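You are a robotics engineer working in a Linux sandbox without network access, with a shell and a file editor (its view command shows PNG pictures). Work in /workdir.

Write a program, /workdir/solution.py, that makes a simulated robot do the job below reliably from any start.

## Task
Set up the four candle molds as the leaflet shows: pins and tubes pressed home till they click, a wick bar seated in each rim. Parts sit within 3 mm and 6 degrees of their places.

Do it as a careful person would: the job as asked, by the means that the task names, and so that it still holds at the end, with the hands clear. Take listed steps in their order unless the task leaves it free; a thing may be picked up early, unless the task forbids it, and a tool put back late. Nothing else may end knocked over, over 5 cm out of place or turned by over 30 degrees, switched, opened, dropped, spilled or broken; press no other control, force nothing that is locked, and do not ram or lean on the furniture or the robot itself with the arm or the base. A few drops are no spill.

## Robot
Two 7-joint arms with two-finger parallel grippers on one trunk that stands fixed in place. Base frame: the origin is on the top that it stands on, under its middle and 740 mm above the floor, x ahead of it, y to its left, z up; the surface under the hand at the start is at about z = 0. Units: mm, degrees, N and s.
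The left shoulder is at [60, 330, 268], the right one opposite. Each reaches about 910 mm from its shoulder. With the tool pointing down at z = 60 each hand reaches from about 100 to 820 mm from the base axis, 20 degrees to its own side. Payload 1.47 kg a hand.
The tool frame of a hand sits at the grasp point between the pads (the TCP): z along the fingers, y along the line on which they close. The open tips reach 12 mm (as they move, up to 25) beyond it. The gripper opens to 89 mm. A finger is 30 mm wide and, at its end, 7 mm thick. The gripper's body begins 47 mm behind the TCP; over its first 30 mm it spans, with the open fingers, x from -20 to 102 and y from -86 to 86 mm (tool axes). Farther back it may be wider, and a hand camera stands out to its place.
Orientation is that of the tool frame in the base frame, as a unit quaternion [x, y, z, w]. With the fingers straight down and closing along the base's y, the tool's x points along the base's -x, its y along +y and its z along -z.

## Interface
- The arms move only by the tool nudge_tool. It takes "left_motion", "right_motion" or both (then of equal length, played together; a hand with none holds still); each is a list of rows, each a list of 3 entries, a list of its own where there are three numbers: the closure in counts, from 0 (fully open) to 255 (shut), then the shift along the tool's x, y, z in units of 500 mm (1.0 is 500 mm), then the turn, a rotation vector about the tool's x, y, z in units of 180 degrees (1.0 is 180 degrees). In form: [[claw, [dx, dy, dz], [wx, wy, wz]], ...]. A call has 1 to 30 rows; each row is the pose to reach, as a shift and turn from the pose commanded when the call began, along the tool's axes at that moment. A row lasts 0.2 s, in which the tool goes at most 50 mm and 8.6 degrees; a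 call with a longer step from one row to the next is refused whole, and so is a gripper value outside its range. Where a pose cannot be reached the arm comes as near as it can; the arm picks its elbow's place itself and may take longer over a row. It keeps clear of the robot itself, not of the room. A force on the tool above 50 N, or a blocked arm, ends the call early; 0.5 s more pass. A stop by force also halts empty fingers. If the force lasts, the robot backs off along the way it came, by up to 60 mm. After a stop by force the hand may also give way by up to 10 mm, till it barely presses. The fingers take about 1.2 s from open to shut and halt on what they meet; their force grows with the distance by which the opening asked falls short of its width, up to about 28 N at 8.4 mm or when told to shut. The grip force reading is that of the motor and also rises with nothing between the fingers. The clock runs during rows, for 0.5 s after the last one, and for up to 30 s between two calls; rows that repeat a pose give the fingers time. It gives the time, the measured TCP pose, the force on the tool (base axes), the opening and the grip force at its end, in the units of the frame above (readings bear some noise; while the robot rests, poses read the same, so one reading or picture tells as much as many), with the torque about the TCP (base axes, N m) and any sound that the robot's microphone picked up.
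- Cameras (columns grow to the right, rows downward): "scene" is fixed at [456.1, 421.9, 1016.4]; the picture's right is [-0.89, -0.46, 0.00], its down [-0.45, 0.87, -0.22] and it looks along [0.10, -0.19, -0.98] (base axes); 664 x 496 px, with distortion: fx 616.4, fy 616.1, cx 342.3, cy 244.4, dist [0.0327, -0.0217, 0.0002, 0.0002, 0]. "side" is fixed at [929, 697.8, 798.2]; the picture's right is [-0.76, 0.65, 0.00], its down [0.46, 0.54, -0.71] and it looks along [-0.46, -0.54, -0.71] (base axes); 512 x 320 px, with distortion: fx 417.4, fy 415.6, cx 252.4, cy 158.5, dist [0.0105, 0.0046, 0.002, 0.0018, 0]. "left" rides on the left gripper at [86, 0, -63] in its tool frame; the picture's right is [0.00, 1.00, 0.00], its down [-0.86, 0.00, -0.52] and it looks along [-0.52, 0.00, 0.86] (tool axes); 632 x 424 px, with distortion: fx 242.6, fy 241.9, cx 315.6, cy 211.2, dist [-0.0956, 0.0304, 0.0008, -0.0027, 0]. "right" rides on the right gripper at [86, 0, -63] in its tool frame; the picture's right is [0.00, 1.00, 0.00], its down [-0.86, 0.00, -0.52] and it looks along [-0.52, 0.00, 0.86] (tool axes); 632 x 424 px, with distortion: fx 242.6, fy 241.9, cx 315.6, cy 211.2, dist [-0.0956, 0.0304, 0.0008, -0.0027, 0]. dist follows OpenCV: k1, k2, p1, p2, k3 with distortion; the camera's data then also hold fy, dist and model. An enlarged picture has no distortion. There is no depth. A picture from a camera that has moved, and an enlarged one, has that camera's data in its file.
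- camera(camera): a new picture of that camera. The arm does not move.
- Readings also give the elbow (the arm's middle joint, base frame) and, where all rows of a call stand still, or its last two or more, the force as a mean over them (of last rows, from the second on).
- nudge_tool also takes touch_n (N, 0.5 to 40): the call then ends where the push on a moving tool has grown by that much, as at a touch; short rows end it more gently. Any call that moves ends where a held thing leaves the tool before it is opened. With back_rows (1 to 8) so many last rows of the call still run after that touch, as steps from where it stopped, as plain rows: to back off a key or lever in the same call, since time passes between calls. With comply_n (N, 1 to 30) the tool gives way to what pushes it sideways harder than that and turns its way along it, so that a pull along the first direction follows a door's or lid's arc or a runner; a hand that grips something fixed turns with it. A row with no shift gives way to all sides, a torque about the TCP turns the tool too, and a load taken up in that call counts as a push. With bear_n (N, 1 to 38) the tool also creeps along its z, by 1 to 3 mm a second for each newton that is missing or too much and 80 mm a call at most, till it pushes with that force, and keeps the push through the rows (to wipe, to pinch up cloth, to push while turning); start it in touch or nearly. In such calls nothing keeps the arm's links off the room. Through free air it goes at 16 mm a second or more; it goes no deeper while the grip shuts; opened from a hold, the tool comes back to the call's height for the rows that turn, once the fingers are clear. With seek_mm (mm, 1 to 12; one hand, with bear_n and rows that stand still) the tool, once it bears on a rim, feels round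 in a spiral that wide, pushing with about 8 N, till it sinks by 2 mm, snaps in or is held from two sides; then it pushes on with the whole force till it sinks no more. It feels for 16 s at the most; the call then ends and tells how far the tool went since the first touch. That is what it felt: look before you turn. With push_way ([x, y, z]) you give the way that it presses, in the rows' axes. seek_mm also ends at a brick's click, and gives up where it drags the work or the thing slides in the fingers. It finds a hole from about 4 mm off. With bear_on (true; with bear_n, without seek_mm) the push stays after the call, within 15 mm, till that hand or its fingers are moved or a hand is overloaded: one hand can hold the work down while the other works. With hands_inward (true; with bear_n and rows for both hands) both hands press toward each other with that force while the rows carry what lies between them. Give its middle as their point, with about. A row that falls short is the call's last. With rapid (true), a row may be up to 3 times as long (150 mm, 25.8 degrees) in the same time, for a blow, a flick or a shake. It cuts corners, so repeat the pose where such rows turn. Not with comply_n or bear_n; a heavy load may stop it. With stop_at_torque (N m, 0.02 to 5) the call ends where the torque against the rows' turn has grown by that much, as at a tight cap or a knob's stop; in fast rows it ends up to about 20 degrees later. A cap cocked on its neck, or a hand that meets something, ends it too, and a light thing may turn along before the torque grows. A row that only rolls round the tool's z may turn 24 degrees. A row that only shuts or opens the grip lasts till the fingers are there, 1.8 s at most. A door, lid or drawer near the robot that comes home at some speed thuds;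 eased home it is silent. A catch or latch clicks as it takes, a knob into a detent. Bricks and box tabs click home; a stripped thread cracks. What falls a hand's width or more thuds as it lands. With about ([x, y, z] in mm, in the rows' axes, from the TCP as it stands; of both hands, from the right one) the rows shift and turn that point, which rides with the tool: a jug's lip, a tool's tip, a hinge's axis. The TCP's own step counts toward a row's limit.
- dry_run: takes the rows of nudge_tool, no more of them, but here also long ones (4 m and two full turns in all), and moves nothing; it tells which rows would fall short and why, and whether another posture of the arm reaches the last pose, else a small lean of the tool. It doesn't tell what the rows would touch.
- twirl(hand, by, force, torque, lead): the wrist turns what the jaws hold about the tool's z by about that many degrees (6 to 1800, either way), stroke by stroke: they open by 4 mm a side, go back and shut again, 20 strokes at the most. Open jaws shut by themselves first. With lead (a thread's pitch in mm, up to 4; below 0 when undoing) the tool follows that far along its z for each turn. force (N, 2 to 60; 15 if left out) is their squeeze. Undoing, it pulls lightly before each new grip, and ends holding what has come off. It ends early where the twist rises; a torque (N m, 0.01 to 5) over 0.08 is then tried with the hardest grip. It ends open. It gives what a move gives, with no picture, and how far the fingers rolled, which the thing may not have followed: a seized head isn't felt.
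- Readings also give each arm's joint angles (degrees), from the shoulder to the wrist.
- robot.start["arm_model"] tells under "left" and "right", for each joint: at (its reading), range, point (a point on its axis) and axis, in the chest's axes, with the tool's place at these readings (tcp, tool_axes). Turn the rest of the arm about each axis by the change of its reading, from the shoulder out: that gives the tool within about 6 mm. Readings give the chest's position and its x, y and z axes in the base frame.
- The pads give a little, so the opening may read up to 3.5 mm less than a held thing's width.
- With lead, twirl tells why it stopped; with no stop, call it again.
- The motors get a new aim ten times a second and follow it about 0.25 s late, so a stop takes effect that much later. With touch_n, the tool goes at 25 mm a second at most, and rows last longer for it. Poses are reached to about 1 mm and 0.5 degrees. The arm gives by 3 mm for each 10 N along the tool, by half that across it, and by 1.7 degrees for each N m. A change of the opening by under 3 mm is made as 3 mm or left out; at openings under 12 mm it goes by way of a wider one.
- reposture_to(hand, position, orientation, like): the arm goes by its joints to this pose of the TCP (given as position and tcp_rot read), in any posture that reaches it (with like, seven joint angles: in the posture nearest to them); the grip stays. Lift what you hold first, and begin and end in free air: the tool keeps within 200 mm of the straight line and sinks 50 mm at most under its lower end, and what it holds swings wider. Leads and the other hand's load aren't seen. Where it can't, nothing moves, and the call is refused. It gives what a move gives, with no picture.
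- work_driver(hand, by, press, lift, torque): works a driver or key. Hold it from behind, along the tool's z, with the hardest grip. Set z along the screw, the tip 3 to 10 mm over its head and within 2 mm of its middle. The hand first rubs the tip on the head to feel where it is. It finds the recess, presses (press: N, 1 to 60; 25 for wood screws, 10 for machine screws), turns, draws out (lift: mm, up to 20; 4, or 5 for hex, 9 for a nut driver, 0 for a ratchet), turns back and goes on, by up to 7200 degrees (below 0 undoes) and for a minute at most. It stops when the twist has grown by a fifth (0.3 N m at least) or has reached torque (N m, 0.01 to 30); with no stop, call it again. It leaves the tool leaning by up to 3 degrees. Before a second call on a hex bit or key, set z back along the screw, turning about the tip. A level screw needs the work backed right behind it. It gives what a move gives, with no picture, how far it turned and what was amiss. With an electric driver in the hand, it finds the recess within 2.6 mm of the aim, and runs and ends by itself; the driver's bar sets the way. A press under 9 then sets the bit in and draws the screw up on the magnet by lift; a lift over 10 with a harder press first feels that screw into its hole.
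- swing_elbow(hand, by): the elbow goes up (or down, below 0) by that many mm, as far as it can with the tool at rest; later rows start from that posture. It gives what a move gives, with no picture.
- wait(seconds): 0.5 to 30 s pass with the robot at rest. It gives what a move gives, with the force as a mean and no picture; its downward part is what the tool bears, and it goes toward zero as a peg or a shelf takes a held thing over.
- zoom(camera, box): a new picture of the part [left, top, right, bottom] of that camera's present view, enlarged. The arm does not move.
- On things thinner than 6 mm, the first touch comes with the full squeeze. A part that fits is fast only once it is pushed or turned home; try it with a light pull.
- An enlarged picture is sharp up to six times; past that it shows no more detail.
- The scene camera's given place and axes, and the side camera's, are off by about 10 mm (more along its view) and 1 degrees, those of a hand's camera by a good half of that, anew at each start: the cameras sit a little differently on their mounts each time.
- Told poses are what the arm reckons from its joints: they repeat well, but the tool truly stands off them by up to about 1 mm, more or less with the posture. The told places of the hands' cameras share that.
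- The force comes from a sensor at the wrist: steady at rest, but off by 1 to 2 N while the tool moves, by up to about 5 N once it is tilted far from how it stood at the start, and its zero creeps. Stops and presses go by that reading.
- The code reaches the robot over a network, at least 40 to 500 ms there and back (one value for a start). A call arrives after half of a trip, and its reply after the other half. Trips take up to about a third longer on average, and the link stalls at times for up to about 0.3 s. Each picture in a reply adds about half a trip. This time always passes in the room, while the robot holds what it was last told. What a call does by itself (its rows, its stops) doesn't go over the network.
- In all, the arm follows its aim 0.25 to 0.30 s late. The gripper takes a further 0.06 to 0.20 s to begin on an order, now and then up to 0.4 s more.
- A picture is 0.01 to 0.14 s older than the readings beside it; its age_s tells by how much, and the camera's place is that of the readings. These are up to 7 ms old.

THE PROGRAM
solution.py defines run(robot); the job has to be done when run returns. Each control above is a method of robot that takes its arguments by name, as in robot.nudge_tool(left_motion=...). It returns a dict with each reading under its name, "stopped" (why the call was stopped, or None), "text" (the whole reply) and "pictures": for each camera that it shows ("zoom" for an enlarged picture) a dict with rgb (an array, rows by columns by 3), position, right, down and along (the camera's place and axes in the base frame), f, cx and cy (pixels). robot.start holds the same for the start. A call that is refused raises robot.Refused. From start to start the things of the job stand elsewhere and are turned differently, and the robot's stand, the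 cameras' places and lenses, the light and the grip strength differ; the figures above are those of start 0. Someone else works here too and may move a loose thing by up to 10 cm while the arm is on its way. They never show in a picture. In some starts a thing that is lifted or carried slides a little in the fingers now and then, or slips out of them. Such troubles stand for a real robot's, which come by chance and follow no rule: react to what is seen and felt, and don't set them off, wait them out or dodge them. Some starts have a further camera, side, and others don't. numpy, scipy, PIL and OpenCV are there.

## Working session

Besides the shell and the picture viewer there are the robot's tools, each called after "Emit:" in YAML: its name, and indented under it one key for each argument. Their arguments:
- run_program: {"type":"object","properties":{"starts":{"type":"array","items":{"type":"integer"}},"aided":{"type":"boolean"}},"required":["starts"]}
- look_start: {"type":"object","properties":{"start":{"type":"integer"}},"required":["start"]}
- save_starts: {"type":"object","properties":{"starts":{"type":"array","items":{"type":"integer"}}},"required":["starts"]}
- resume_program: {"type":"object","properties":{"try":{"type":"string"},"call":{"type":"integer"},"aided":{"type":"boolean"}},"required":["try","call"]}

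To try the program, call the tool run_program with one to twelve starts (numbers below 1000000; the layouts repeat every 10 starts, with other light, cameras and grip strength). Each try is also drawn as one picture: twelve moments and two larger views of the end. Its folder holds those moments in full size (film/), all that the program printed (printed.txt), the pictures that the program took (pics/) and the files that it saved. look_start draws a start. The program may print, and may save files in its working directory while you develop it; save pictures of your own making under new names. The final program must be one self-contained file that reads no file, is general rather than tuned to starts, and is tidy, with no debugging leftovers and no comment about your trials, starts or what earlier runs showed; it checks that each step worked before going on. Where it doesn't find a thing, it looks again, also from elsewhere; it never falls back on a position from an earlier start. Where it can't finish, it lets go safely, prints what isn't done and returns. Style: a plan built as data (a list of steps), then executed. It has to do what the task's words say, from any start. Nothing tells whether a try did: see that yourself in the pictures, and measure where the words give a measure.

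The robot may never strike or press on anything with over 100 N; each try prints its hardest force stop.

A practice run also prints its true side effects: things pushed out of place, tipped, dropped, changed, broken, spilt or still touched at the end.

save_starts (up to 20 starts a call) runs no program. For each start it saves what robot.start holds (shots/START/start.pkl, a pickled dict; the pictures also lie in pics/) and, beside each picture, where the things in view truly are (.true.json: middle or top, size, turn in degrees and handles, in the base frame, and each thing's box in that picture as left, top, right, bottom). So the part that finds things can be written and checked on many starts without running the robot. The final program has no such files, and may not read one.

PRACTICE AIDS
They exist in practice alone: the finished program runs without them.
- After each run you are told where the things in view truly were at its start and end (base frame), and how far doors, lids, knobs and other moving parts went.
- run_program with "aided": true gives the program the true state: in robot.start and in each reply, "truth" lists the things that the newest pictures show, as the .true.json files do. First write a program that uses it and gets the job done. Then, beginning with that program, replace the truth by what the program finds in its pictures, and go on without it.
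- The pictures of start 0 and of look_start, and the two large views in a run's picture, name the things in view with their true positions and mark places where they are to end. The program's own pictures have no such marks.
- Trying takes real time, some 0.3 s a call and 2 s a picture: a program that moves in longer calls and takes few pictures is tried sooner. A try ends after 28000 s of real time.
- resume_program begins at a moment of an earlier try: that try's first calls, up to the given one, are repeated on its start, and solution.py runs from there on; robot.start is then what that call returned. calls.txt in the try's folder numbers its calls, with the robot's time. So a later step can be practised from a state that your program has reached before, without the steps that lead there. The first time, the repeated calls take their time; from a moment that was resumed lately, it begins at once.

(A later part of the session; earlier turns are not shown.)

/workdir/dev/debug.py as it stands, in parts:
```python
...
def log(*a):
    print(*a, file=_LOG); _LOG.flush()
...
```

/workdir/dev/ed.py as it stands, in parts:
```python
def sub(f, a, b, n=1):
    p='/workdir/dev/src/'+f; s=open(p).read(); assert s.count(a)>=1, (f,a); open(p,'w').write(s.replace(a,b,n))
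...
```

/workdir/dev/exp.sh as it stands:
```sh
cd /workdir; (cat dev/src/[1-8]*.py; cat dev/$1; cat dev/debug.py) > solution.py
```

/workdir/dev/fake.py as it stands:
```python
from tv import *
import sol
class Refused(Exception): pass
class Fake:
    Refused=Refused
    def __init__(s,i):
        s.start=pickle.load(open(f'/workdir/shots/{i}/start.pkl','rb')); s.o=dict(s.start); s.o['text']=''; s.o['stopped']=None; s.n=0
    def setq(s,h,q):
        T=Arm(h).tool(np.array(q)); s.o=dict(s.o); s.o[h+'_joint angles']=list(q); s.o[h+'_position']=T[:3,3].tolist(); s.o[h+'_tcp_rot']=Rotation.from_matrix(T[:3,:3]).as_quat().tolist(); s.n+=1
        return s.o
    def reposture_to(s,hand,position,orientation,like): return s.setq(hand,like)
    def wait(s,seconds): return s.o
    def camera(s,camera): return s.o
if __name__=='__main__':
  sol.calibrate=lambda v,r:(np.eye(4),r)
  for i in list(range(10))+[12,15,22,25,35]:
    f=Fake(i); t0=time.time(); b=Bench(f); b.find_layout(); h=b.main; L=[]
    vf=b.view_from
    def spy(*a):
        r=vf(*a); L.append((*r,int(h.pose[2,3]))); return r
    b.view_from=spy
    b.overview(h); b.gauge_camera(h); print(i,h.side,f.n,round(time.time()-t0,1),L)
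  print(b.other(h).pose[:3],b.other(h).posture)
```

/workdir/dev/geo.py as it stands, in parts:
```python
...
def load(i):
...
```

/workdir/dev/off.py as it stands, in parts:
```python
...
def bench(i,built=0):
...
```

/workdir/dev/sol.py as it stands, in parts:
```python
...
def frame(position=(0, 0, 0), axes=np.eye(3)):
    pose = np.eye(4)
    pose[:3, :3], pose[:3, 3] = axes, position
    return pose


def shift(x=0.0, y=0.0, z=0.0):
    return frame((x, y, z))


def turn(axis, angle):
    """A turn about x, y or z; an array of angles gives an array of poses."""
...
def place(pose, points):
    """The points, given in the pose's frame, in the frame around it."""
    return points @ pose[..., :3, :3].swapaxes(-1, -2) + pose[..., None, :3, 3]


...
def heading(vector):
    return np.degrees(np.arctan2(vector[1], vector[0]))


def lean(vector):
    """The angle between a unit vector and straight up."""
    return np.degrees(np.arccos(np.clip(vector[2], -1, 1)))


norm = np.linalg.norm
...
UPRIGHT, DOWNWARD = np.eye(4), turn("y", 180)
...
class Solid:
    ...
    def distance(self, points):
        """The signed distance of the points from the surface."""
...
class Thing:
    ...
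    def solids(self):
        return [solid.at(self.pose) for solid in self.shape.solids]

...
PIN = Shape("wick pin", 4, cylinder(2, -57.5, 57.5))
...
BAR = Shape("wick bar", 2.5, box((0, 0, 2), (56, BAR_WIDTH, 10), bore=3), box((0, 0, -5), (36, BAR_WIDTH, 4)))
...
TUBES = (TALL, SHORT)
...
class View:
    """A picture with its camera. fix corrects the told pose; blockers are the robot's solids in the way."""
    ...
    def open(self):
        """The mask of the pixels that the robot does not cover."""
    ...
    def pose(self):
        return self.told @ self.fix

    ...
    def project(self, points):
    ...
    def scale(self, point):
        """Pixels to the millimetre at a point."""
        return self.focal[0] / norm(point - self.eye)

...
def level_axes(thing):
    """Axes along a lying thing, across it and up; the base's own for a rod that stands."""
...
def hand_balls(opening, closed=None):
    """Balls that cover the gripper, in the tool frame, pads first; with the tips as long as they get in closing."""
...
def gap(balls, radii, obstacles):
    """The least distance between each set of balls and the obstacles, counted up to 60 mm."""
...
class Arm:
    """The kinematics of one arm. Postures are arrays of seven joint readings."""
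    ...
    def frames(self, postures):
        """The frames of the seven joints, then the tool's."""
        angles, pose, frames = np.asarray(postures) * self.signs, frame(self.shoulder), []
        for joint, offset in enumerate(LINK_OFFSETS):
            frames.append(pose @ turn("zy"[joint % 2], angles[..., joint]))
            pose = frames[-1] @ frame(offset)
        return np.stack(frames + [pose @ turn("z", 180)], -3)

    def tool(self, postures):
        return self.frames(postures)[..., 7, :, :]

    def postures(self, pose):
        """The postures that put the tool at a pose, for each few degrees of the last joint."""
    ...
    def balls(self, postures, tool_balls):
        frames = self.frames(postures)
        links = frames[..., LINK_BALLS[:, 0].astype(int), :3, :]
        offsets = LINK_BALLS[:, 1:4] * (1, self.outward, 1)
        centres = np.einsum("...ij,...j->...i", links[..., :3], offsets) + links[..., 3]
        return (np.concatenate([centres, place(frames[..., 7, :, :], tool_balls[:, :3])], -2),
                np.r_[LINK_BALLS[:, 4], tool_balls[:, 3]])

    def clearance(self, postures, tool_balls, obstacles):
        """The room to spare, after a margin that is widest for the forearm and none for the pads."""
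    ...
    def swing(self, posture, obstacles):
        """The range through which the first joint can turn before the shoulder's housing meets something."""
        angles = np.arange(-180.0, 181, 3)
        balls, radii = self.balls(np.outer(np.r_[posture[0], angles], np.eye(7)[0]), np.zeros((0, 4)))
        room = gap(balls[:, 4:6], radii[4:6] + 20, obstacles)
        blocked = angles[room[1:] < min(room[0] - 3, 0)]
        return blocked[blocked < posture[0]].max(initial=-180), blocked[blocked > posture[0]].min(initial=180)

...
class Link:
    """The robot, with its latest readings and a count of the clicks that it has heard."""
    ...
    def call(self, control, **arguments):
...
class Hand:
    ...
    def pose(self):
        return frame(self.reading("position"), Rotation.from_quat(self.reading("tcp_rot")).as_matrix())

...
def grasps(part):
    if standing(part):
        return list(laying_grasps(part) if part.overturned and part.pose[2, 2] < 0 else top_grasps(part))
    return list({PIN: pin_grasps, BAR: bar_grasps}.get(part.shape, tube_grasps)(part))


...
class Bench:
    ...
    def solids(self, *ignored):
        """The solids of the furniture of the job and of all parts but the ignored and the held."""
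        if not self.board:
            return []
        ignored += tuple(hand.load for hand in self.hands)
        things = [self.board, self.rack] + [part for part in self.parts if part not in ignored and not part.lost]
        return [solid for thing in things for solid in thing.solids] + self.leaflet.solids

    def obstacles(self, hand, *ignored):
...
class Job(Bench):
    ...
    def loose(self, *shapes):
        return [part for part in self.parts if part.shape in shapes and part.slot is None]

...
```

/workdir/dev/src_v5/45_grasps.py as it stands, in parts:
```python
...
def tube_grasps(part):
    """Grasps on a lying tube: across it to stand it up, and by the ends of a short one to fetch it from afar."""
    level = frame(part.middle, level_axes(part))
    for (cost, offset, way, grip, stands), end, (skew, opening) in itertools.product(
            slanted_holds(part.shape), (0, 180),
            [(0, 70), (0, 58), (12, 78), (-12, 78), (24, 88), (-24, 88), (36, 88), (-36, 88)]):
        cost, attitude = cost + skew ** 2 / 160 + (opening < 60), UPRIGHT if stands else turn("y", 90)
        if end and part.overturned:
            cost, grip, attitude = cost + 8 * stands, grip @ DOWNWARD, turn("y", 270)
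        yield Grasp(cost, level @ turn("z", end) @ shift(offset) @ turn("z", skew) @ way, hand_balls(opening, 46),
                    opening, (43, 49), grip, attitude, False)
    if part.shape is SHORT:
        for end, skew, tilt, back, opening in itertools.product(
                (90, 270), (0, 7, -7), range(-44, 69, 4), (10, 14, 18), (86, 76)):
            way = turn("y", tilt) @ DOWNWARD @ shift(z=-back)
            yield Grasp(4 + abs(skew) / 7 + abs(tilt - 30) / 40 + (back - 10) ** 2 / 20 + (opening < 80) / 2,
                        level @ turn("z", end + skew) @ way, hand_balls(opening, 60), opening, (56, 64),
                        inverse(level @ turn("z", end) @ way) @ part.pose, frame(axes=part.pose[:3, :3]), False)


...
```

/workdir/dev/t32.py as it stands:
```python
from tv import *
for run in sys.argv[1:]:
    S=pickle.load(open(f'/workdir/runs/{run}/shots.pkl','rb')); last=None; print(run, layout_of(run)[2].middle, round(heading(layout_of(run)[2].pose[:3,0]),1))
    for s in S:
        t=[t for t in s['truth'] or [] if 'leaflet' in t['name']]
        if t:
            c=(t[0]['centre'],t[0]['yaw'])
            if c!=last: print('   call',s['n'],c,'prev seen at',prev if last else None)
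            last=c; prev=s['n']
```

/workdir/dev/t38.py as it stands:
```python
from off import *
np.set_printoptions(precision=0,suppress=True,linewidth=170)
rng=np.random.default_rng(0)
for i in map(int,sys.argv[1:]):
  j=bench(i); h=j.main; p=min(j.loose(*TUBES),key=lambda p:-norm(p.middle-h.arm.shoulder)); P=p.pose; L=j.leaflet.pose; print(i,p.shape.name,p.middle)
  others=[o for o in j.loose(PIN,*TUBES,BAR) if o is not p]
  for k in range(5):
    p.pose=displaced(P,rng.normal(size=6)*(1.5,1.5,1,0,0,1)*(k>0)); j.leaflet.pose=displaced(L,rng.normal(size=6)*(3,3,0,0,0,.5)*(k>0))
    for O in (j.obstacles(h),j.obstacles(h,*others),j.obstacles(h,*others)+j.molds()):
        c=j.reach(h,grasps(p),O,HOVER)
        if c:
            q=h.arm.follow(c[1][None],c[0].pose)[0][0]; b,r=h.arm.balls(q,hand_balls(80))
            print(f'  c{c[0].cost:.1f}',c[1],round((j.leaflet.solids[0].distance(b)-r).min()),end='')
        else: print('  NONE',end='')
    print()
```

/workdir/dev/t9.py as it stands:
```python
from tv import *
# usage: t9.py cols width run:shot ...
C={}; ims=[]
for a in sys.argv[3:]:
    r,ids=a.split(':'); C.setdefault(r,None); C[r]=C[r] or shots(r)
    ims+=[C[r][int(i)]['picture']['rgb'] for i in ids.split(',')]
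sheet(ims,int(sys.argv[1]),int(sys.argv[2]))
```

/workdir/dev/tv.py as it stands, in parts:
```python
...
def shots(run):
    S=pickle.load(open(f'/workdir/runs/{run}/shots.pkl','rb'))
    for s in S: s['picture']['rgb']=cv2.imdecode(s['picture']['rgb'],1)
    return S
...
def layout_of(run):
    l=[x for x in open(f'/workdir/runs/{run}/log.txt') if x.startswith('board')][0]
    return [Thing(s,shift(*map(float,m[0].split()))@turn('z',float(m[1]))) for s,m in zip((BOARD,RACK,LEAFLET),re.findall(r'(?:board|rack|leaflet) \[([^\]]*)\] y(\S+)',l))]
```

```bash
cd /workdir/dev; cat > t39.py <<'E'
from off import *
np.set_printoptions(precision=0,suppress=True,linewidth=170)
j=bench(5); h=j.main; p=min(j.loose(*TUBES),key=lambda p:-norm(p.middle-h.arm.shoulder)); print(p.middle,heading(p.pose[:3,2]))
others=[o for o in j.loose(PIN,*TUBES,BAR) if o is not p]; O=j.obstacles(h,*others); L=j.leaflet.solids[0]
O=[s for s in O if s.half[0]<200 or s.half[0]>230]
res=[]
for g in grasps(p):
    if gap(place(g.pose,g.balls[:,:3]),g.balls[:,3],O)<1: continue
    Q=h.arm.postures(g.pose)
    if not len(Q): continue
    Q=Q[h.arm.clearance(Q,g.balls,O)>1]
    if not len(Q): continue
    b,r=h.arm.balls(Q,g.balls); d=L.distance(b)-r; k=d.min(1).argmax()
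    res.append((d[k].min(),int(d[k].argmin()),g.cost,round(lean(-g.pose[:3,2])),g.widths,Q[k]))
res.sort(key=lambda e:-e[0]); print(len(res))
for e in res[:60:4]: print(round(e[0],1),e[1],round(e[2],1),*e[3:])
E
time python3 t39.py; python3 t32.py 028_start45 028_start44 027_start44 029_start52 029_start57 031_start59 031_start67
```

```text
[ 915. -365.   31.] 101.00000000000001
167
2.7 10 8.9 60 (56, 64) [ 31. 105. -90.  58. 151.  37. -60.]
-1.4 10 6.5 60 (56, 64) [ 30. 101. -84.  55. 148.  34. -63.]
-2.4 10 6.5 56 (56, 64) [ 29. 107. -96.  56. 147.  41. -51.]
-3.4 10 8.8 52 (56, 64) [ 29. 104. -94.  56. 140.  44. -48.]
-4.3 10 5.5 60 (56, 64) [ 28. 106. -93.  58. 158.  45. -66.]
-4.6 10 7.9 56 (56, 64) [ 28. 107. -96.  58. 153.  49. -60.]
-5.5 10 5.7 56 (56, 64) [ 28. 106. -95.  53. 146.  39. -51.]
-6.3 10 5.8 60 (56, 64) [ 28.  98. -78.  52. 144.  31. -66.]
-6.5 10 7.8 52 (56, 64) [ -7.  73.  13.  54.  45.   5. -63.]
-7.1 10 8.8 52 (56, 64) [ -7.  73.  10.  51.  54.  14. -75.]
-7.2 10 4.8 60 (56, 64) [ 27. 106. -93.  55. 157.  44. -66.]
-7.2 10 5.5 56 (56, 64) [ 27. 106. -96.  56. 153.  47. -60.]
-7.7 10 7.5 44 (56, 64) [ -6.  73.   8.  51.  21.  15. -36.]
-9.1 10 8.7 48 (56, 64) [ -6.  74.   6.  49.  45.  18. -63.]
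-9.2 10 6.1 44 (56, 64) [ -7.  74.   9.  51.   0.  11. -12.]
028_start45 [ 374.3 -447.3    0. ] -47.9
   call 10 ([377.0, -446.0, 133.0], 132.0) prev seen at None
   call 95 ([380.0, -450.0, 133.0], 133.0) prev seen at 76
028_start44 [ 290.2 -556.5    0. ] -58.2
   call 9 ([294.0, -555.0, 133.0], 122.0) prev seen at None
027_start44 [ 290.9 -555.1    0. ] -58.2
   call 9 ([294.0, -555.0, 133.0], 122.0) prev seen at None
029_start52 [ 275.4 -525.5    0. ] -36.8
   call 9 ([277.0, -524.0, 133.0], 144.0) prev seen at None
029_start57 [ 452.5 -493.7    0. ] -46.7
   call 9 ([455.0, -492.0, 133.0], 133.0) prev seen at None
031_start59 [ 449.9 -484.6    0. ] -46.7
   call 9 ([453.0, -483.0, 133.0], 133.0) prev seen at None
031_start67 [ 454.1 -492.7    0. ] -46.0
   call 9 ([455.0, -492.0, 133.0], 133.0) prev seen at None
real	0m6.385s
user	0m6.357s
sys	0m0.063s
```

```bash
cd /workdir/dev; python3 - <<'E'
from ed import *
sub('45_grasps.py','range(-44, 69, 4), (10, 14, 18), (86, 76))','range(-44, 69, 4), (10, 17, 24, 31), (86, 76))')
sub('45_grasps.py','(back - 10) ** 2 / 20','(back - 10) / 7')
E
sh build.sh; python3 t38.py 5 7
```

```text
5 short tube [ 915. -365.   31.]
  NONE  c8.8 [ 37.  95. -85.  69. 144.  42. -63.] 10  NONE
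  NONE  c8.8 [ 38. 105. -97.  72. 151.  47. -55.] 13  NONE
  NONE  NONE  NONE
  NONE  c8.8 [ 36.  94. -84.  69. 144.  43. -66.] 11  NONE
  NONE  NONE  NONE
7 short tube [ 930. -372.   31.]
  c5.8 [ 17.  81. -44.  46. -13.  15.  68.] 13  c5.8 [ 19.  82. -47.  46.  -6.  15.  64.] 15  c6.8 [ 16.  78. -35.  43. -31.  27.  82.] 19
  c6.7 [ 19.  80. -46.  47.   4.  17.  52.] 19  c5.8 [ 21.  84. -53.  48.  -6.  10.  70.] 12  c6.8 [ 18.  78. -40.  44. -23.  24.  78.] 17
  c5.8 [ 19.  80. -44.  45. -16.  22.  75.] 18  c5.8 [ 19.  80. -44.  45. -16.  22.  75.] 18  c5.8 [ 17.  79. -39.  44. -25.  23.  78.] 15
  c6.5 [ 15.  78. -38.  44.   0.  22.  50.] 18  c5.8 [ 15.  79. -39.  46. -22.  15.  72.] 14  c6.7 [ 17.  79. -39.  42. -14.  27.  69.] 20
  c5.8 [ 17.  80. -40.  43. -24.  25.  79.] 18  c5.8 [ 17.  80. -40.  43. -24.  25.  79.] 18  c5.7 [ 13.  77. -33.  45. -21.  19.  66.] 15
```

```bash
cd /workdir/dev; cat > t39.py <<'E'
from off import *
np.set_printoptions(precision=0,suppress=True,linewidth=170)
j=bench(5); h=j.main; p=min(j.loose(*TUBES),key=lambda p:-norm(p.middle-h.arm.shoulder)); print(p.middle,heading(p.pose[:3,2]))
others=[o for o in j.loose(PIN,*TUBES,BAR) if o is not p]; O=j.obstacles(h,*others); L=j.leaflet.solids[0]
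print(h.arm.swing(h.posture,O))
O=[s for s in O if s.half[0]<200 or s.half[0]>230]
res=[]; level=frame(p.middle,level_axes(p))
for end,skew,tilt,back,up in itertools.product((90,270),(0,7,-7),range(36,81,4),(10,17,24,31,35),(0,5,10)):
    way=turn('y',tilt)@DOWNWARD@shift(z=-back)@shift(x=up); pose=level@turn('z',end+skew)@way; balls=hand_balls(86,60)
    if gap(place(pose,balls[:,:3]),balls[:,3],O)<1: continue
    Q=h.arm.postures(pose)
    if not len(Q): continue
    Q=Q[h.arm.clearance(Q,balls,O)>1]
    if not len(Q): continue
    b,r=h.arm.balls(Q,balls); d=L.distance(b)-r; k=d.min(1).argmax()
    res.append((d[k].min(),int(d[k].argmin()),(end,skew,tilt,back,up),pose[:3,3],Q[k]))
res.sort(key=lambda e:-e[0]); print(len(res))
for e in res[:90:4]: print(round(e[0],1),*e[1:])
E
time python3 t39.py
```

```text
[ 915. -365.   31.] 101.00000000000001
(np.float64(-69.0), np.float64(180.0))
376
14.2 10 (90, -7, 64, 35, 10) [ 888. -367.   55.] [ 36. 105. -89.  66. 159.  38. -66.]
13.0 10 (90, -7, 60, 35, 5) [ 887. -367.   53.] [ 36. 108. -95.  67. 155.  43. -57.]
11.4 10 (90, -7, 68, 35, 5) [ 884. -367.   49.] [ 34.  92. -71.  66. 161.  33. -90.]
11.1 10 (90, -7, 64, 31, 10) [ 892. -367.   54.] [ 35. 102. -85.  64. 157.  36. -69.]
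10.2 10 (90, -7, 64, 31, 0) [ 887. -367.   45.] [ 34.  96. -76.  64. 154.  34. -78.]
9.3 10 (90, -7, 68, 31, 10) [ 890. -367.   52.] [ 34.  94. -73.  63. 161.  32. -87.]
8.8 10 (90, -7, 56, 31, 0) [ 889. -367.   48.] [ 34. 105. -93.  64. 148.  44. -54.]
8.5 10 (90, -7, 72, 31, 10) [ 889. -367.   50.] [ 33.  91. -68.  64. 169.  32. -99.]
8.2 10 (90, -7, 48, 35, 5) [ 892. -367.   58.] [-10.  68.  12.  64.  -6.   2.  -9.]
7.6 10 (90, 0, 64, 31, 5) [ 890. -370.   49.] [ 33. 106. -91.  66. 164.  47. -72.]
7.3 10 (90, 0, 60, 35, 5) [ 888. -370.   53.] [ 33. 106. -94.  67. 159.  50. -66.]
7.3 10 (90, -7, 52, 35, 5) [ 891. -367.   56.] [-10.  68.  13.  66.   6.  -5. -21.]
7.0 10 (90, 0, 64, 31, 10) [ 892. -369.   54.] [ 33. 108. -95.  66. 166.  48. -69.]
6.4 10 (90, 0, 68, 31, 10) [ 890. -370.   52.] [ 33.  97. -78.  66. 164.  44. -87.]
6.2 10 (90, 0, 60, 31, 0) [ 889. -370.   47.] [ 33. 107. -94.  66. 160.  50. -66.]
6.0 10 (90, -7, 48, 31, 0) [ 892. -367.   52.] [-10.  68.  11.  63.  -2.   1. -12.]
5.8 10 (90, -7, 56, 31, 10) [ 895. -366.   57.] [ 33. 107. -97.  63. 148.  45. -51.]
5.4 10 (90, 7, 48, 35, 0) [ 890. -373.   54.] [ -8.  68.  10.  57.  45.  15. -66.]
5.1 10 (90, -7, 44, 31, 0) [ 894. -367.   53.] [-9. 69. 10. 60. -4.  9. -9.]
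5.0 10 (90, -7, 48, 31, 5) [ 895. -366.   55.] [ -9.  69.  11.  62.  -2.   2. -12.]
4.8 10 (90, 7, 64, 35, 5) [ 887. -374.   51.] [  -7.   68.    5.   58.  108.   19. -123.]
4.5 15 (90, 7, 52, 35, 10) [ 895. -372.   60.] [-10.  69.  14.  57.  51.  12. -75.]
4.2 10 (90, -7, 52, 31, 5) [ 894. -366.   54.] [ -9.  69.  13.  65.   9.  -4. -24.]
real	0m4.426s
user	0m4.516s
sys	0m0.112s
```

```bash
cd /workdir; cat > dev/e5.py <<'E'

def run(robot):
    link = Link(robot); arm = Arm('right')
    def go(q):
        q = np.array(q, float); p = arm.tool(q)
        try:
            o = link.call('reposture_to', hand='right', position=p[:3, 3].tolist(), like=q.tolist(), orientation=Rotation.from_matrix(p[:3, :3]).as_quat().tolist())
        except robot.Refused as e:
            return False
        t = [t for t in link.call('camera', camera='scene')['truth'] if 'leaflet' in t['name']][0]
        log('P', o['right_joint angles'], t['centre'], t['yaw'], [l for l in o['text'].split('\n') if 'leant' in l])
        return 'leant' in o['text']
    go([36, 75, -65, 71, 100, 41, -30])
    for j1 in (36, 34, 33, 32, 31, 30, 29, 28, 27):
        if go([j1, 88, -72, 59, 129, 39, -69]): break
    go([34, 70, -60, 59, 110, 39, -60]); go([15, 55, -25, 60, 70, 39, -50]); go([-5, 55, 5, 60, 30, 30, -30])
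    for j2 in (62, 65, 67, 68, 69, 70, 71, 72, 73, 74, 75):
        if go([-10, j2, 12, 64 - (j2 - 62) * 1.5, 10, 20, -30]): break
    go([-10, 55, 12, 60, 10, 20, -30])
E
sh dev/exp.sh e5.py
```

```text
(no output)
```

Emit:
resume_program:
  try: "031_start65"
  call: 83
  aided: true

```text
start 65: the program crashed; ended at 154 s after 2 calls; force stops 0; side effects: none; picture: runs/032_start65/film.png
truly, at the start (base frame, mm): wick bar middle [605.0, -55.0, 15.0], turned -80.0 degrees; wick bar middle [283.0, -112.0, 15.0], turned -113.0 degrees; wick bar middle [591.0, -184.0, 15.0], turned 94.0 degrees; wick bar middle [451.0, 98.0, 9.0], turned 120.0 degrees; wick pin middle [427.0, -189.0, 66.0], turned 135.0 degrees; short mold tube middle [857.0, -451.0, 31.0], turned 155.0 degrees; wick pin middle [398.0, -160.0, 66.0], turned 135.0 degrees; tall mold tube middle [736.0, -551.0, 31.0], turned 179.0 degrees; wick pin middle [370.0, -132.0, 66.0], turned 135.0 degrees; tall mold tube middle [733.0, -229.0, 31.0], turned 78.0 degrees; wick pin middle [342.0, -104.0, 66.0], turned 135.0 degrees; short mold tube middle [915.0, -365.0, 31.0], turned -169.0 degrees; candle mold leaflet middle [377.0, -446.0, 133.0], turned 132.0 degrees; mold rack middle [602.0, -317.0, 22.0], turned 135.0 degrees; work board middle [638.0, -282.0, 17.0], turned 135.0 degrees
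truly, at the end (base frame, mm): wick bar middle [605.0, -55.0, 15.0], turned -80.0 degrees; wick bar middle [283.0, -112.0, 15.0], turned -113.0 degrees; wick bar middle [591.0, -184.0, 15.0], turned 94.0 degrees; wick bar middle [451.0, 98.0, 9.0], turned 120.0 degrees; wick pin middle [427.0, -189.0, 66.0], turned 135.0 degrees; short mold tube middle [525.0, -118.0, 31.0], turned 135.0 degrees; wick pin middle [398.0, -160.0, 66.0], turned 135.0 degrees; tall mold tube middle [736.0, -551.0, 31.0], turned 179.0 degrees; wick pin middle [370.0, -132.0, 66.0], turned 135.0 degrees; tall mold tube middle [733.0, -229.0, 31.0], turned 78.0 degrees; wick pin middle [342.0, -104.0, 66.0], turned 135.0 degrees; short mold tube middle [915.0, -365.0, 31.0], turned -169.0 degrees; work board middle [638.0, -282.0, 17.0], turned 135.0 degrees; mold rack middle [602.0, -317.0, 22.0], turned 135.0 degrees
Traceback (most recent call last):
  File "solution.py", line 1865, in run
    _run(robot)
    ~~~~^^^^^^^
  File "solution.py", line 1817, in run
    go([36, 75, -65, 71, 100, 41, -30])
    ~~^^^^^^^^^^^^^^^^^^^^^^^^^^^^^^^^^
  File "solution.py", line 1814, in go
    t = [t for t in link.call('camera', camera='scene')['truth'] if 'leaflet' in t['name']][0]
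        ~~~~~~~~~~~~~~~~~~~~~~~~~~~~~~~~~~~~~~~~~~~~~~~~~~~~~~~~~~~~~~~~~~~~~~~~~~~~~~~~~~~^^^
IndexError: list index out of range
```

```bash
cd /workdir; sed -i "s/t = \[t for t in link.call('camera', camera='scene')\['truth'\] if 'leaflet' in t\['name'\]\]\[0\]/t = next((t for c in ('scene', 'left') for t in link.call('camera', camera=c)['truth'] if 'leaflet' in t['name']), dict(centre=0, yaw=0))/" dev/e5.py; sh dev/exp.sh e5.py; python3 -c "
import pickle; s=pickle.load(open('shots/25/start.pkl','rb')); print(list(s['pictures']))"; ls runs/031_start65/pics | head -5
```

```text
['scene', 'right', 'left', 'side']
000_left.json
000_left.png
000_right.json
000_right.png
000_scene.json
```

Emit:
resume_program:
  try: "031_start65"
  call: 83
  aided: true

```text
start 65: the program ran to its end; ended at 179 s after 60 calls; force stops 0; side effects: none; picture: runs/033_start65/film.png
truly, at the start (base frame, mm): wick bar middle [605.0, -55.0, 15.0], turned -80.0 degrees; wick bar middle [283.0, -112.0, 15.0], turned -113.0 degrees; wick bar middle [591.0, -184.0, 15.0], turned 94.0 degrees; wick bar middle [451.0, 98.0, 9.0], turned 120.0 degrees; wick pin middle [427.0, -189.0, 66.0], turned 135.0 degrees; short mold tube middle [857.0, -451.0, 31.0], turned 155.0 degrees; wick pin middle [398.0, -160.0, 66.0], turned 135.0 degrees; tall mold tube middle [736.0, -551.0, 31.0], turned 179.0 degrees; wick pin middle [370.0, -132.0, 66.0], turned 135.0 degrees; tall mold tube middle [733.0, -229.0, 31.0], turned 78.0 degrees; wick pin middle [342.0, -104.0, 66.0], turned 135.0 degrees; short mold tube middle [915.0, -365.0, 31.0], turned -169.0 degrees; candle mold leaflet middle [377.0, -446.0, 133.0], turned 132.0 degrees; mold rack middle [602.0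, -317.0, 22.0], turned 135.0 degrees; work board middle [638.0, -282.0, 17.0], turned 135.0 degrees
truly, at the end (base frame, mm): wick bar middle [605.0, -55.0, 15.0], turned -80.0 degrees; wick bar middle [283.0, -112.0, 15.0], turned -113.0 degrees; wick bar middle [591.0, -184.0, 15.0], turned 94.0 degrees; wick bar middle [451.0, 98.0, 9.0], turned 120.0 degrees; wick pin middle [427.0, -189.0, 66.0], turned 135.0 degrees; short mold tube middle [525.0, -118.0, 31.0], turned 135.0 degrees; wick pin middle [398.0, -160.0, 66.0], turned 135.0 degrees; tall mold tube middle [736.0, -551.0, 31.0], turned 179.0 degrees; wick pin middle [370.0, -132.0, 66.0], turned 135.0 degrees; tall mold tube middle [733.0, -229.0, 31.0], turned 78.0 degrees; wick pin middle [342.0, -104.0, 66.0], turned 135.0 degrees; short mold tube middle [909.0, -451.0, 32.0], turned -171.0 degrees; work board middle [638.0, -282.0, 17.0], turned 135.0 degrees; mold rack middle [602.0, -317.0, 22.0], turned 135.0 degrees
```

```bash
cd /workdir; grep -v camera runs/033_start65/log.txt | cut -c1-170
```

```text
  . 1 repos r  [854.0, -337.7, 94.0] F [-0.1, 0.2, 0.2] w 77.2 dq 4 [ 36  75 -65  71 100  41 -30]
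P [34.5, 72.5, -61.0, 70.9, 96.7, 38.6, -30.8] 0 0 []
  . 4 repos r  [895.7, -260.6, 74.4] F [0.0, 0.3, 0.2] w 77.2 dq 4 [ 36  88 -72  59 129  39 -69]
P [34.9, 85.4, -67.6, 58.7, 125.8, 37.1, -71.0] 0 0 []
  . 7 repos r  [898.2, -287.3, 73.6] F [0.2, 0.4, 0.1] w 77.2 dq 5 [ 34  88 -72  59 129  39 -69]
P [32.8, 85.3, -67.1, 58.4, 125.6, 36.9, -71.1] 0 0 []
  . 10 repos r  [898.4, -302.3, 73.8] F [0.4, -0.2, 2.2] w 77.2 dq 5 [ 33  88 -72  59 129  39 -69]
P [31.9, 85.2, -66.9, 58.5, 125.4, 36.6, -71.3] 0 0 []
  . 13 repos r  [899.5, -315.0, 73.6] F [-0.2, 1.0, 3.1] w 77.2 dq 5 [ 32  88 -72  59 129  39 -69]
P [30.8, 85.1, -66.6, 58.3, 125.7, 36.5, -71.7] 0 0 []
  . 16 repos r  [898.7, -331.1, 73.6] F [-0.6, 0.9, 3.3] w 77.2 dq 6 [ 31  88 -72  59 129  39 -69]
P [29.9, 84.9, -66.5, 58.5, 125.0, 36.4, -71.2] 0 0 []
  . 19 repos r  [898.8, -345.5, 73.6] F [-0.7, 1.2, 3.2] w 77.2 dq 6 [ 30  88 -72  59 129  39 -69]
P [28.8, 85.0, -66.4, 58.4, 125.0, 36.1, -71.4] 0 0 []
  . 22 repos r  [898.0, -360.2, 73.5] F [0.4, 1.3, 3.2] w 77.2 dq 6 [ 29  88 -72  59 129  39 -69]
P [27.7, 84.7, -66.0, 58.6, 125.5, 36.2, -72.2] 0 0 []
  . 25 repos r  [897.3, -375.2, 73.3] F [0.1, 1.2, 2.4] w 77.2 dq 6 [ 28  88 -72  59 129  39 -69]
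P [26.8, 84.7, -65.9, 58.6, 125.0, 35.9, -72.0] 0 0 []
  . 28 repos r  [896.3, -390.7, 73.5] F [-0.2, 0.4, 2.5] w 77.2 dq 4 [ 27  88 -72  59 129  39 -69]
P [26.4, 85.8, -67.9, 58.8, 126.4, 36.5, -71.1] 0 0 []
  . 31 repos r  [902.2, -222.3, 197.1] F [-0.1, 0.0, 0.1] w 76.9 dq 4 [ 34  70 -60  59 110  39 -60]
P [33.0, 68.4, -56.2, 58.6, 107.0, 36.8, -60.4] 0 0 []
  . 34 repos r  [878.8, -259.1, 197.1] F [0.0, 0.4, 0.3] w 76.9 dq 3 [ 15  55 -25  60  70  39 -50]
P [13.8, 54.4, -22.3, 60.3, 67.6, 38.0, -49.4] 0 0 []
  . 37 repos r  [880.9, -324.3, 170.3] F [-0.1, 0.1, 0.1] w 76.9 dq 1 [ -5  55   5  60  30  30 -30]
P [-5.2, 55.0, 5.4, 60.2, 29.4, 29.8, -29.8] 0 0 []
  . 40 repos r  [869.4, -350.9, 69.2] F [-0.1, -0.2, 0.3] w 77.2 dq 1 [-10  62  12  64  10  20 -30]
P [-10.1, 61.9, 12.2, 64.5, 9.6, 19.3, -29.5] 0 0 []
  . 43 repos r  [881.3, -358.5, 68.7] F [-0.1, 0.2, 0.3] w 77.2 dq 0 [-10  65  12  60  10  20 -30]
P [-10.3, 64.9, 12.4, 59.7, 9.7, 19.8, -29.9] 0 0 []
  . 46 repos r  [889.0, -364.3, 68.2] F [0.0, 0.1, 0.3] w 77.2 dq 0 [-10  67  12  56  10  20 -30]
P [-10.1, 67.0, 12.2, 56.5, 9.5, 19.9, -29.9] 0 0 []
  . 49 repos r  [891.9, -366.9, 66.7] F [0.2, 0.2, 0.2] w 77.2 dq 0 [-10  68  12  55  10  20 -30]
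P [-9.9, 67.9, 11.9, 55.3, 9.5, 19.6, -29.5] 0 0 []
  . 52 repos r  [895.5, -370.1, 66.0] F [0.0, -0.1, 0.6] w 77.2 dq 0 [-10  69  12  54  10  20 -30]
P [-10.2, 69.3, 12.5, 53.2, 9.6, 20.1, -30.0] 0 0 []
  . 55 repos r  [898.1, -373.2, 67.1] F [-0.1, 0.2, 0.2] w 76.9 dq 1 [-10  70  12  52  10  20 -30] the right forearm leant on something, up to 6 N
P [-10.1, 69.7, 12.2, 52.6, 9.6, 19.4, -29.8] 0 0 ['the right forearm leant on something, up to 6 N']
  . 58 repos r  [901.5, -362.3, 208.0] F [-0.2, -0.1, 0.4] w 77.2 dq 1 [-10  55  12  60  10  20 -30] the right forearm leant on something, up to 10 N
P [-10.3, 55.0, 12.5, 60.2, 9.0, 19.8, -29.3] 0 0 ['the right forearm leant on something, up to 10 N']
real 45 cpu 1 calls 60 shots 40
```

```bash
cd /workdir/dev; python3 t9.py 3 420 033_start65:0,10,18,20,36,37; cat > t40.py <<'E'
from tv import *
S=shots('033_start65'); leaf=layout_of('031_start65')[2]; arm=Arm('right')
v=View(S[0]['picture']); c=v.project(place(leaf.pose,np.array([[170.,60,70]])))[0].astype(int); print(c)
def patch(s): return cv2.cvtColor(s['picture']['rgb'],cv2.COLOR_RGB2GRAY)[c[1]-32:c[1]+32,c[0]-32:c[0]+32].astype('f4')
for s in S[::2]:
    q=np.array(s['state']['right_joint angles']); F=arm.frames(q); d=cv2.phaseCorrelate(patch(S[0]),patch(s),cv2.createHanningWindow((64,64),5))
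    e=place(leaf.pose,np.array([(x,-39,265) for x in np.arange(-210,-50,2.)])); b,r=arm.balls(q,hand_balls(77)); k=(leaf.solids[0].distance(b)-r)
    def seg(a,b): 
        t=np.clip((e-a)@(b-a)/((b-a)@(b-a)),0,1); return round(norm(e-a-t[:,None]*(b-a),axis=1).min(),1)
    sh,el,wr=F[1,:3,3],F[3,:3,3],F[4,:3,3]; j3=place(F[1],np.array([[0,0,293.]]))[0]; kn=place(F[3],np.array([[-77.5,0,100.]]))[0]
    print(q,np.round(d[0],1)/v.scale(leaf.middle),'axis',seg(sh,j3),'diag',seg(sh,el),'fore diag',seg(el,wr),'knee',seg(el,kn),'ball',k.argmin(),k.min().round())
E
python3 t40.py
```

```text
[115 234]
[ 34.5  72.5 -61.   70.9  96.7  38.6 -30.8] [0. 0.] axis 82.9 diag 60.8 fore diag 177.3 knee 177.3 ball 9 25.0
[ 34.9  85.4 -67.6  58.7 125.8  37.1 -71. ] [-0.  0.] axis 74.4 diag 52.2 fore diag 171.0 knee 171.0 ball 10 17.0
[ 32.8  85.3 -67.1  58.4 125.6  36.9 -71.1] [-0.  0.] axis 70.0 diag 47.3 fore diag 167.8 knee 167.8 ball 10 12.0
[ 31.9  85.2 -66.9  58.5 125.4  36.6 -71.3] [-0. -0.] axis 68.0 diag 45.2 fore diag 166.3 knee 166.3 ball 10 10.0
[ 30.8  85.1 -66.6  58.3 125.7  36.5 -71.7] [-0.  0.] axis 65.7 diag 42.7 fore diag 164.3 knee 164.3 ball 10 7.0
[ 29.9  84.9 -66.5  58.5 125.   36.4 -71.2] [-0.  0.] axis 63.8 diag 40.6 fore diag 162.7 knee 162.7 ball 10 5.0
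[ 28.8  85.  -66.4  58.4 125.   36.1 -71.4] [-0.  0.] axis 61.3 diag 37.9 fore diag 160.6 knee 160.6 ball 10 2.0
[ 27.7  84.7 -66.   58.6 125.5  36.2 -72.2] [-0.2  0.8] axis 59.1 diag 35.4 fore diag 158.4 knee 158.4 ball 10 -0.0
[ 26.8  84.7 -65.9  58.6 125.   35.9 -72. ] [-1.5  2.5] axis 57.1 diag 33.2 fore diag 156.5 knee 156.5 ball 10 -2.0
[ 26.4  85.8 -67.9  58.8 126.4  36.5 -71.1] [-2.3  2.8] axis 55.6 diag 31.7 fore diag 155.2 knee 155.2 ball 10 -4.0
[ 33.   68.4 -56.2  58.6 107.   36.8 -60.4] [-2.3  3. ] axis 85.0 diag 63.1 fore diag 179.1 knee 179.1 ball 9 26.0
[ 13.8  54.4 -22.3  60.3  67.6  38.  -49.4] [-2.3  2.8] axis 88.6 diag 67.3 fore diag 173.9 knee 173.9 ball 9 29.0
[ -5.2  55.    5.4  60.2  29.4  29.8 -29.8] [-4.   3.8] axis 87.6 diag 66.4 fore diag 147.2 knee 147.2 ball 9 28.0
[-10.1  61.9  12.2  64.5   9.6  19.3 -29.5] [-2.5  3.2] axis 77.5 diag 54.6 fore diag 117.2 knee 117.2 ball 10 20.0
[-10.3  64.9  12.4  59.7   9.7  19.8 -29.9] [-2.1  3. ] axis 72.0 diag 47.3 fore diag 106.8 knee 106.8 ball 10 13.0
[-10.1  67.   12.2  56.5   9.5  19.9 -29.9] [-2.3  3.2] axis 67.6 diag 41.7 fore diag 100.6 knee 100.6 ball 10 8.0
[ -9.9  67.9  11.9  55.3   9.5  19.6 -29.5] [-2.3  3. ] axis 65.5 diag 39.1 fore diag 98.3 knee 98.3 ball 10 5.0
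[-10.2  69.3  12.5  53.2   9.6  20.1 -30. ] [-2.3  3.2] axis 62.7 diag 35.4 fore diag 93.9 knee 93.9 ball 10 2.0
[-10.1  69.7  12.2  52.6   9.6  19.4 -29.8] [-2.5  3.2] axis 61.7 diag 34.2 fore diag 92.9 knee 92.9 ball 10 1.0
[-10.3  55.   12.5  60.2   9.   19.8 -29.3] [ 50.  -44.9] axis 90.4 diag 69.7 fore diag 141.9 knee 141.9 ball 9 31.0
```

View /workdir/dev/a.png

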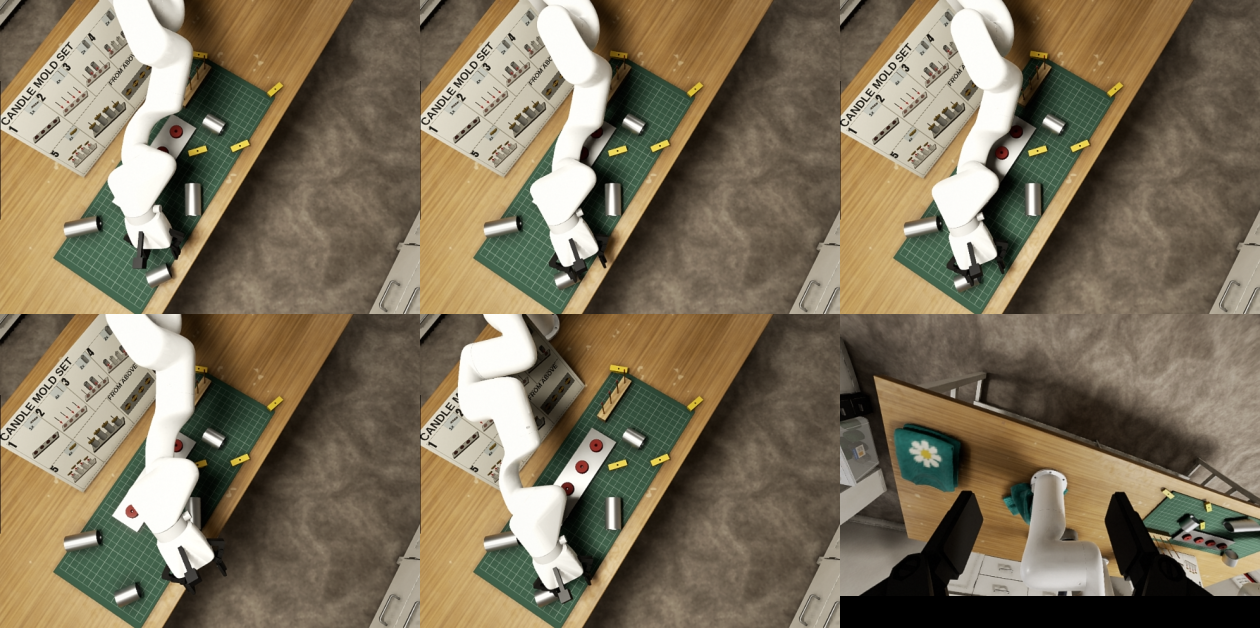

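```bash
cd /workdir && ls dev dev/src && wc -l dev/src/*.py
```

```text
dev:
a.png
arm_ovl.py
ba0.py
base.py
build.sh
debug.py
e1.py
e2.py
e3.py
e4.py
e5.py
ed.py
exp.sh
exp3.py
exp4.py
fake.py
fitted.pkl
geo.py
kin.py
kin0.py
lf.py
lg.sh
mont.py
o1.txt
o2.txt
off.py
ov.py
ov0.png
ov12.png
ov18.png
ov6.png
ovl.py
reach.py
sol.py
src
src_v1
src_v2
src_v3
src_v4
src_v5
st.py
t1.py
t10.out
t10.py
t11.py
t12.py
t13.py
t14.py
t15.py
t16.py
t17.py
t18.py
t19.py
t2.py
t20.py
t21.py
t22.py
t23.py
t24.py
t25.py
t26.py
t27.py
t28.py
t29.py
t3.py
t30.py
t31.py
t32.py
t33.py
t34.py
t35.py
t36.py
t37.py
t38.py
t39.py
t4.py
t40.py
t5.py
t6.py
t7.py
t8.py
t9.py
tips.pkl
tv.py
vis0.py

dev/src:
10_geometry.py
20_vision.py
25_finding.py
30_arm.py
40_hand.py
45_grasps.py
50_bench.py
60_job.py
90_run.py
  234 dev/src/10_geometry.py
  209 dev/src/20_vision.py
  253 dev/src/25_finding.py
  208 dev/src/30_arm.py
  170 dev/src/40_hand.py
  126 dev/src/45_grasps.py
  249 dev/src/50_bench.py
  355 dev/src/60_job.py
   25 dev/src/90_run.py
 1829 total
```

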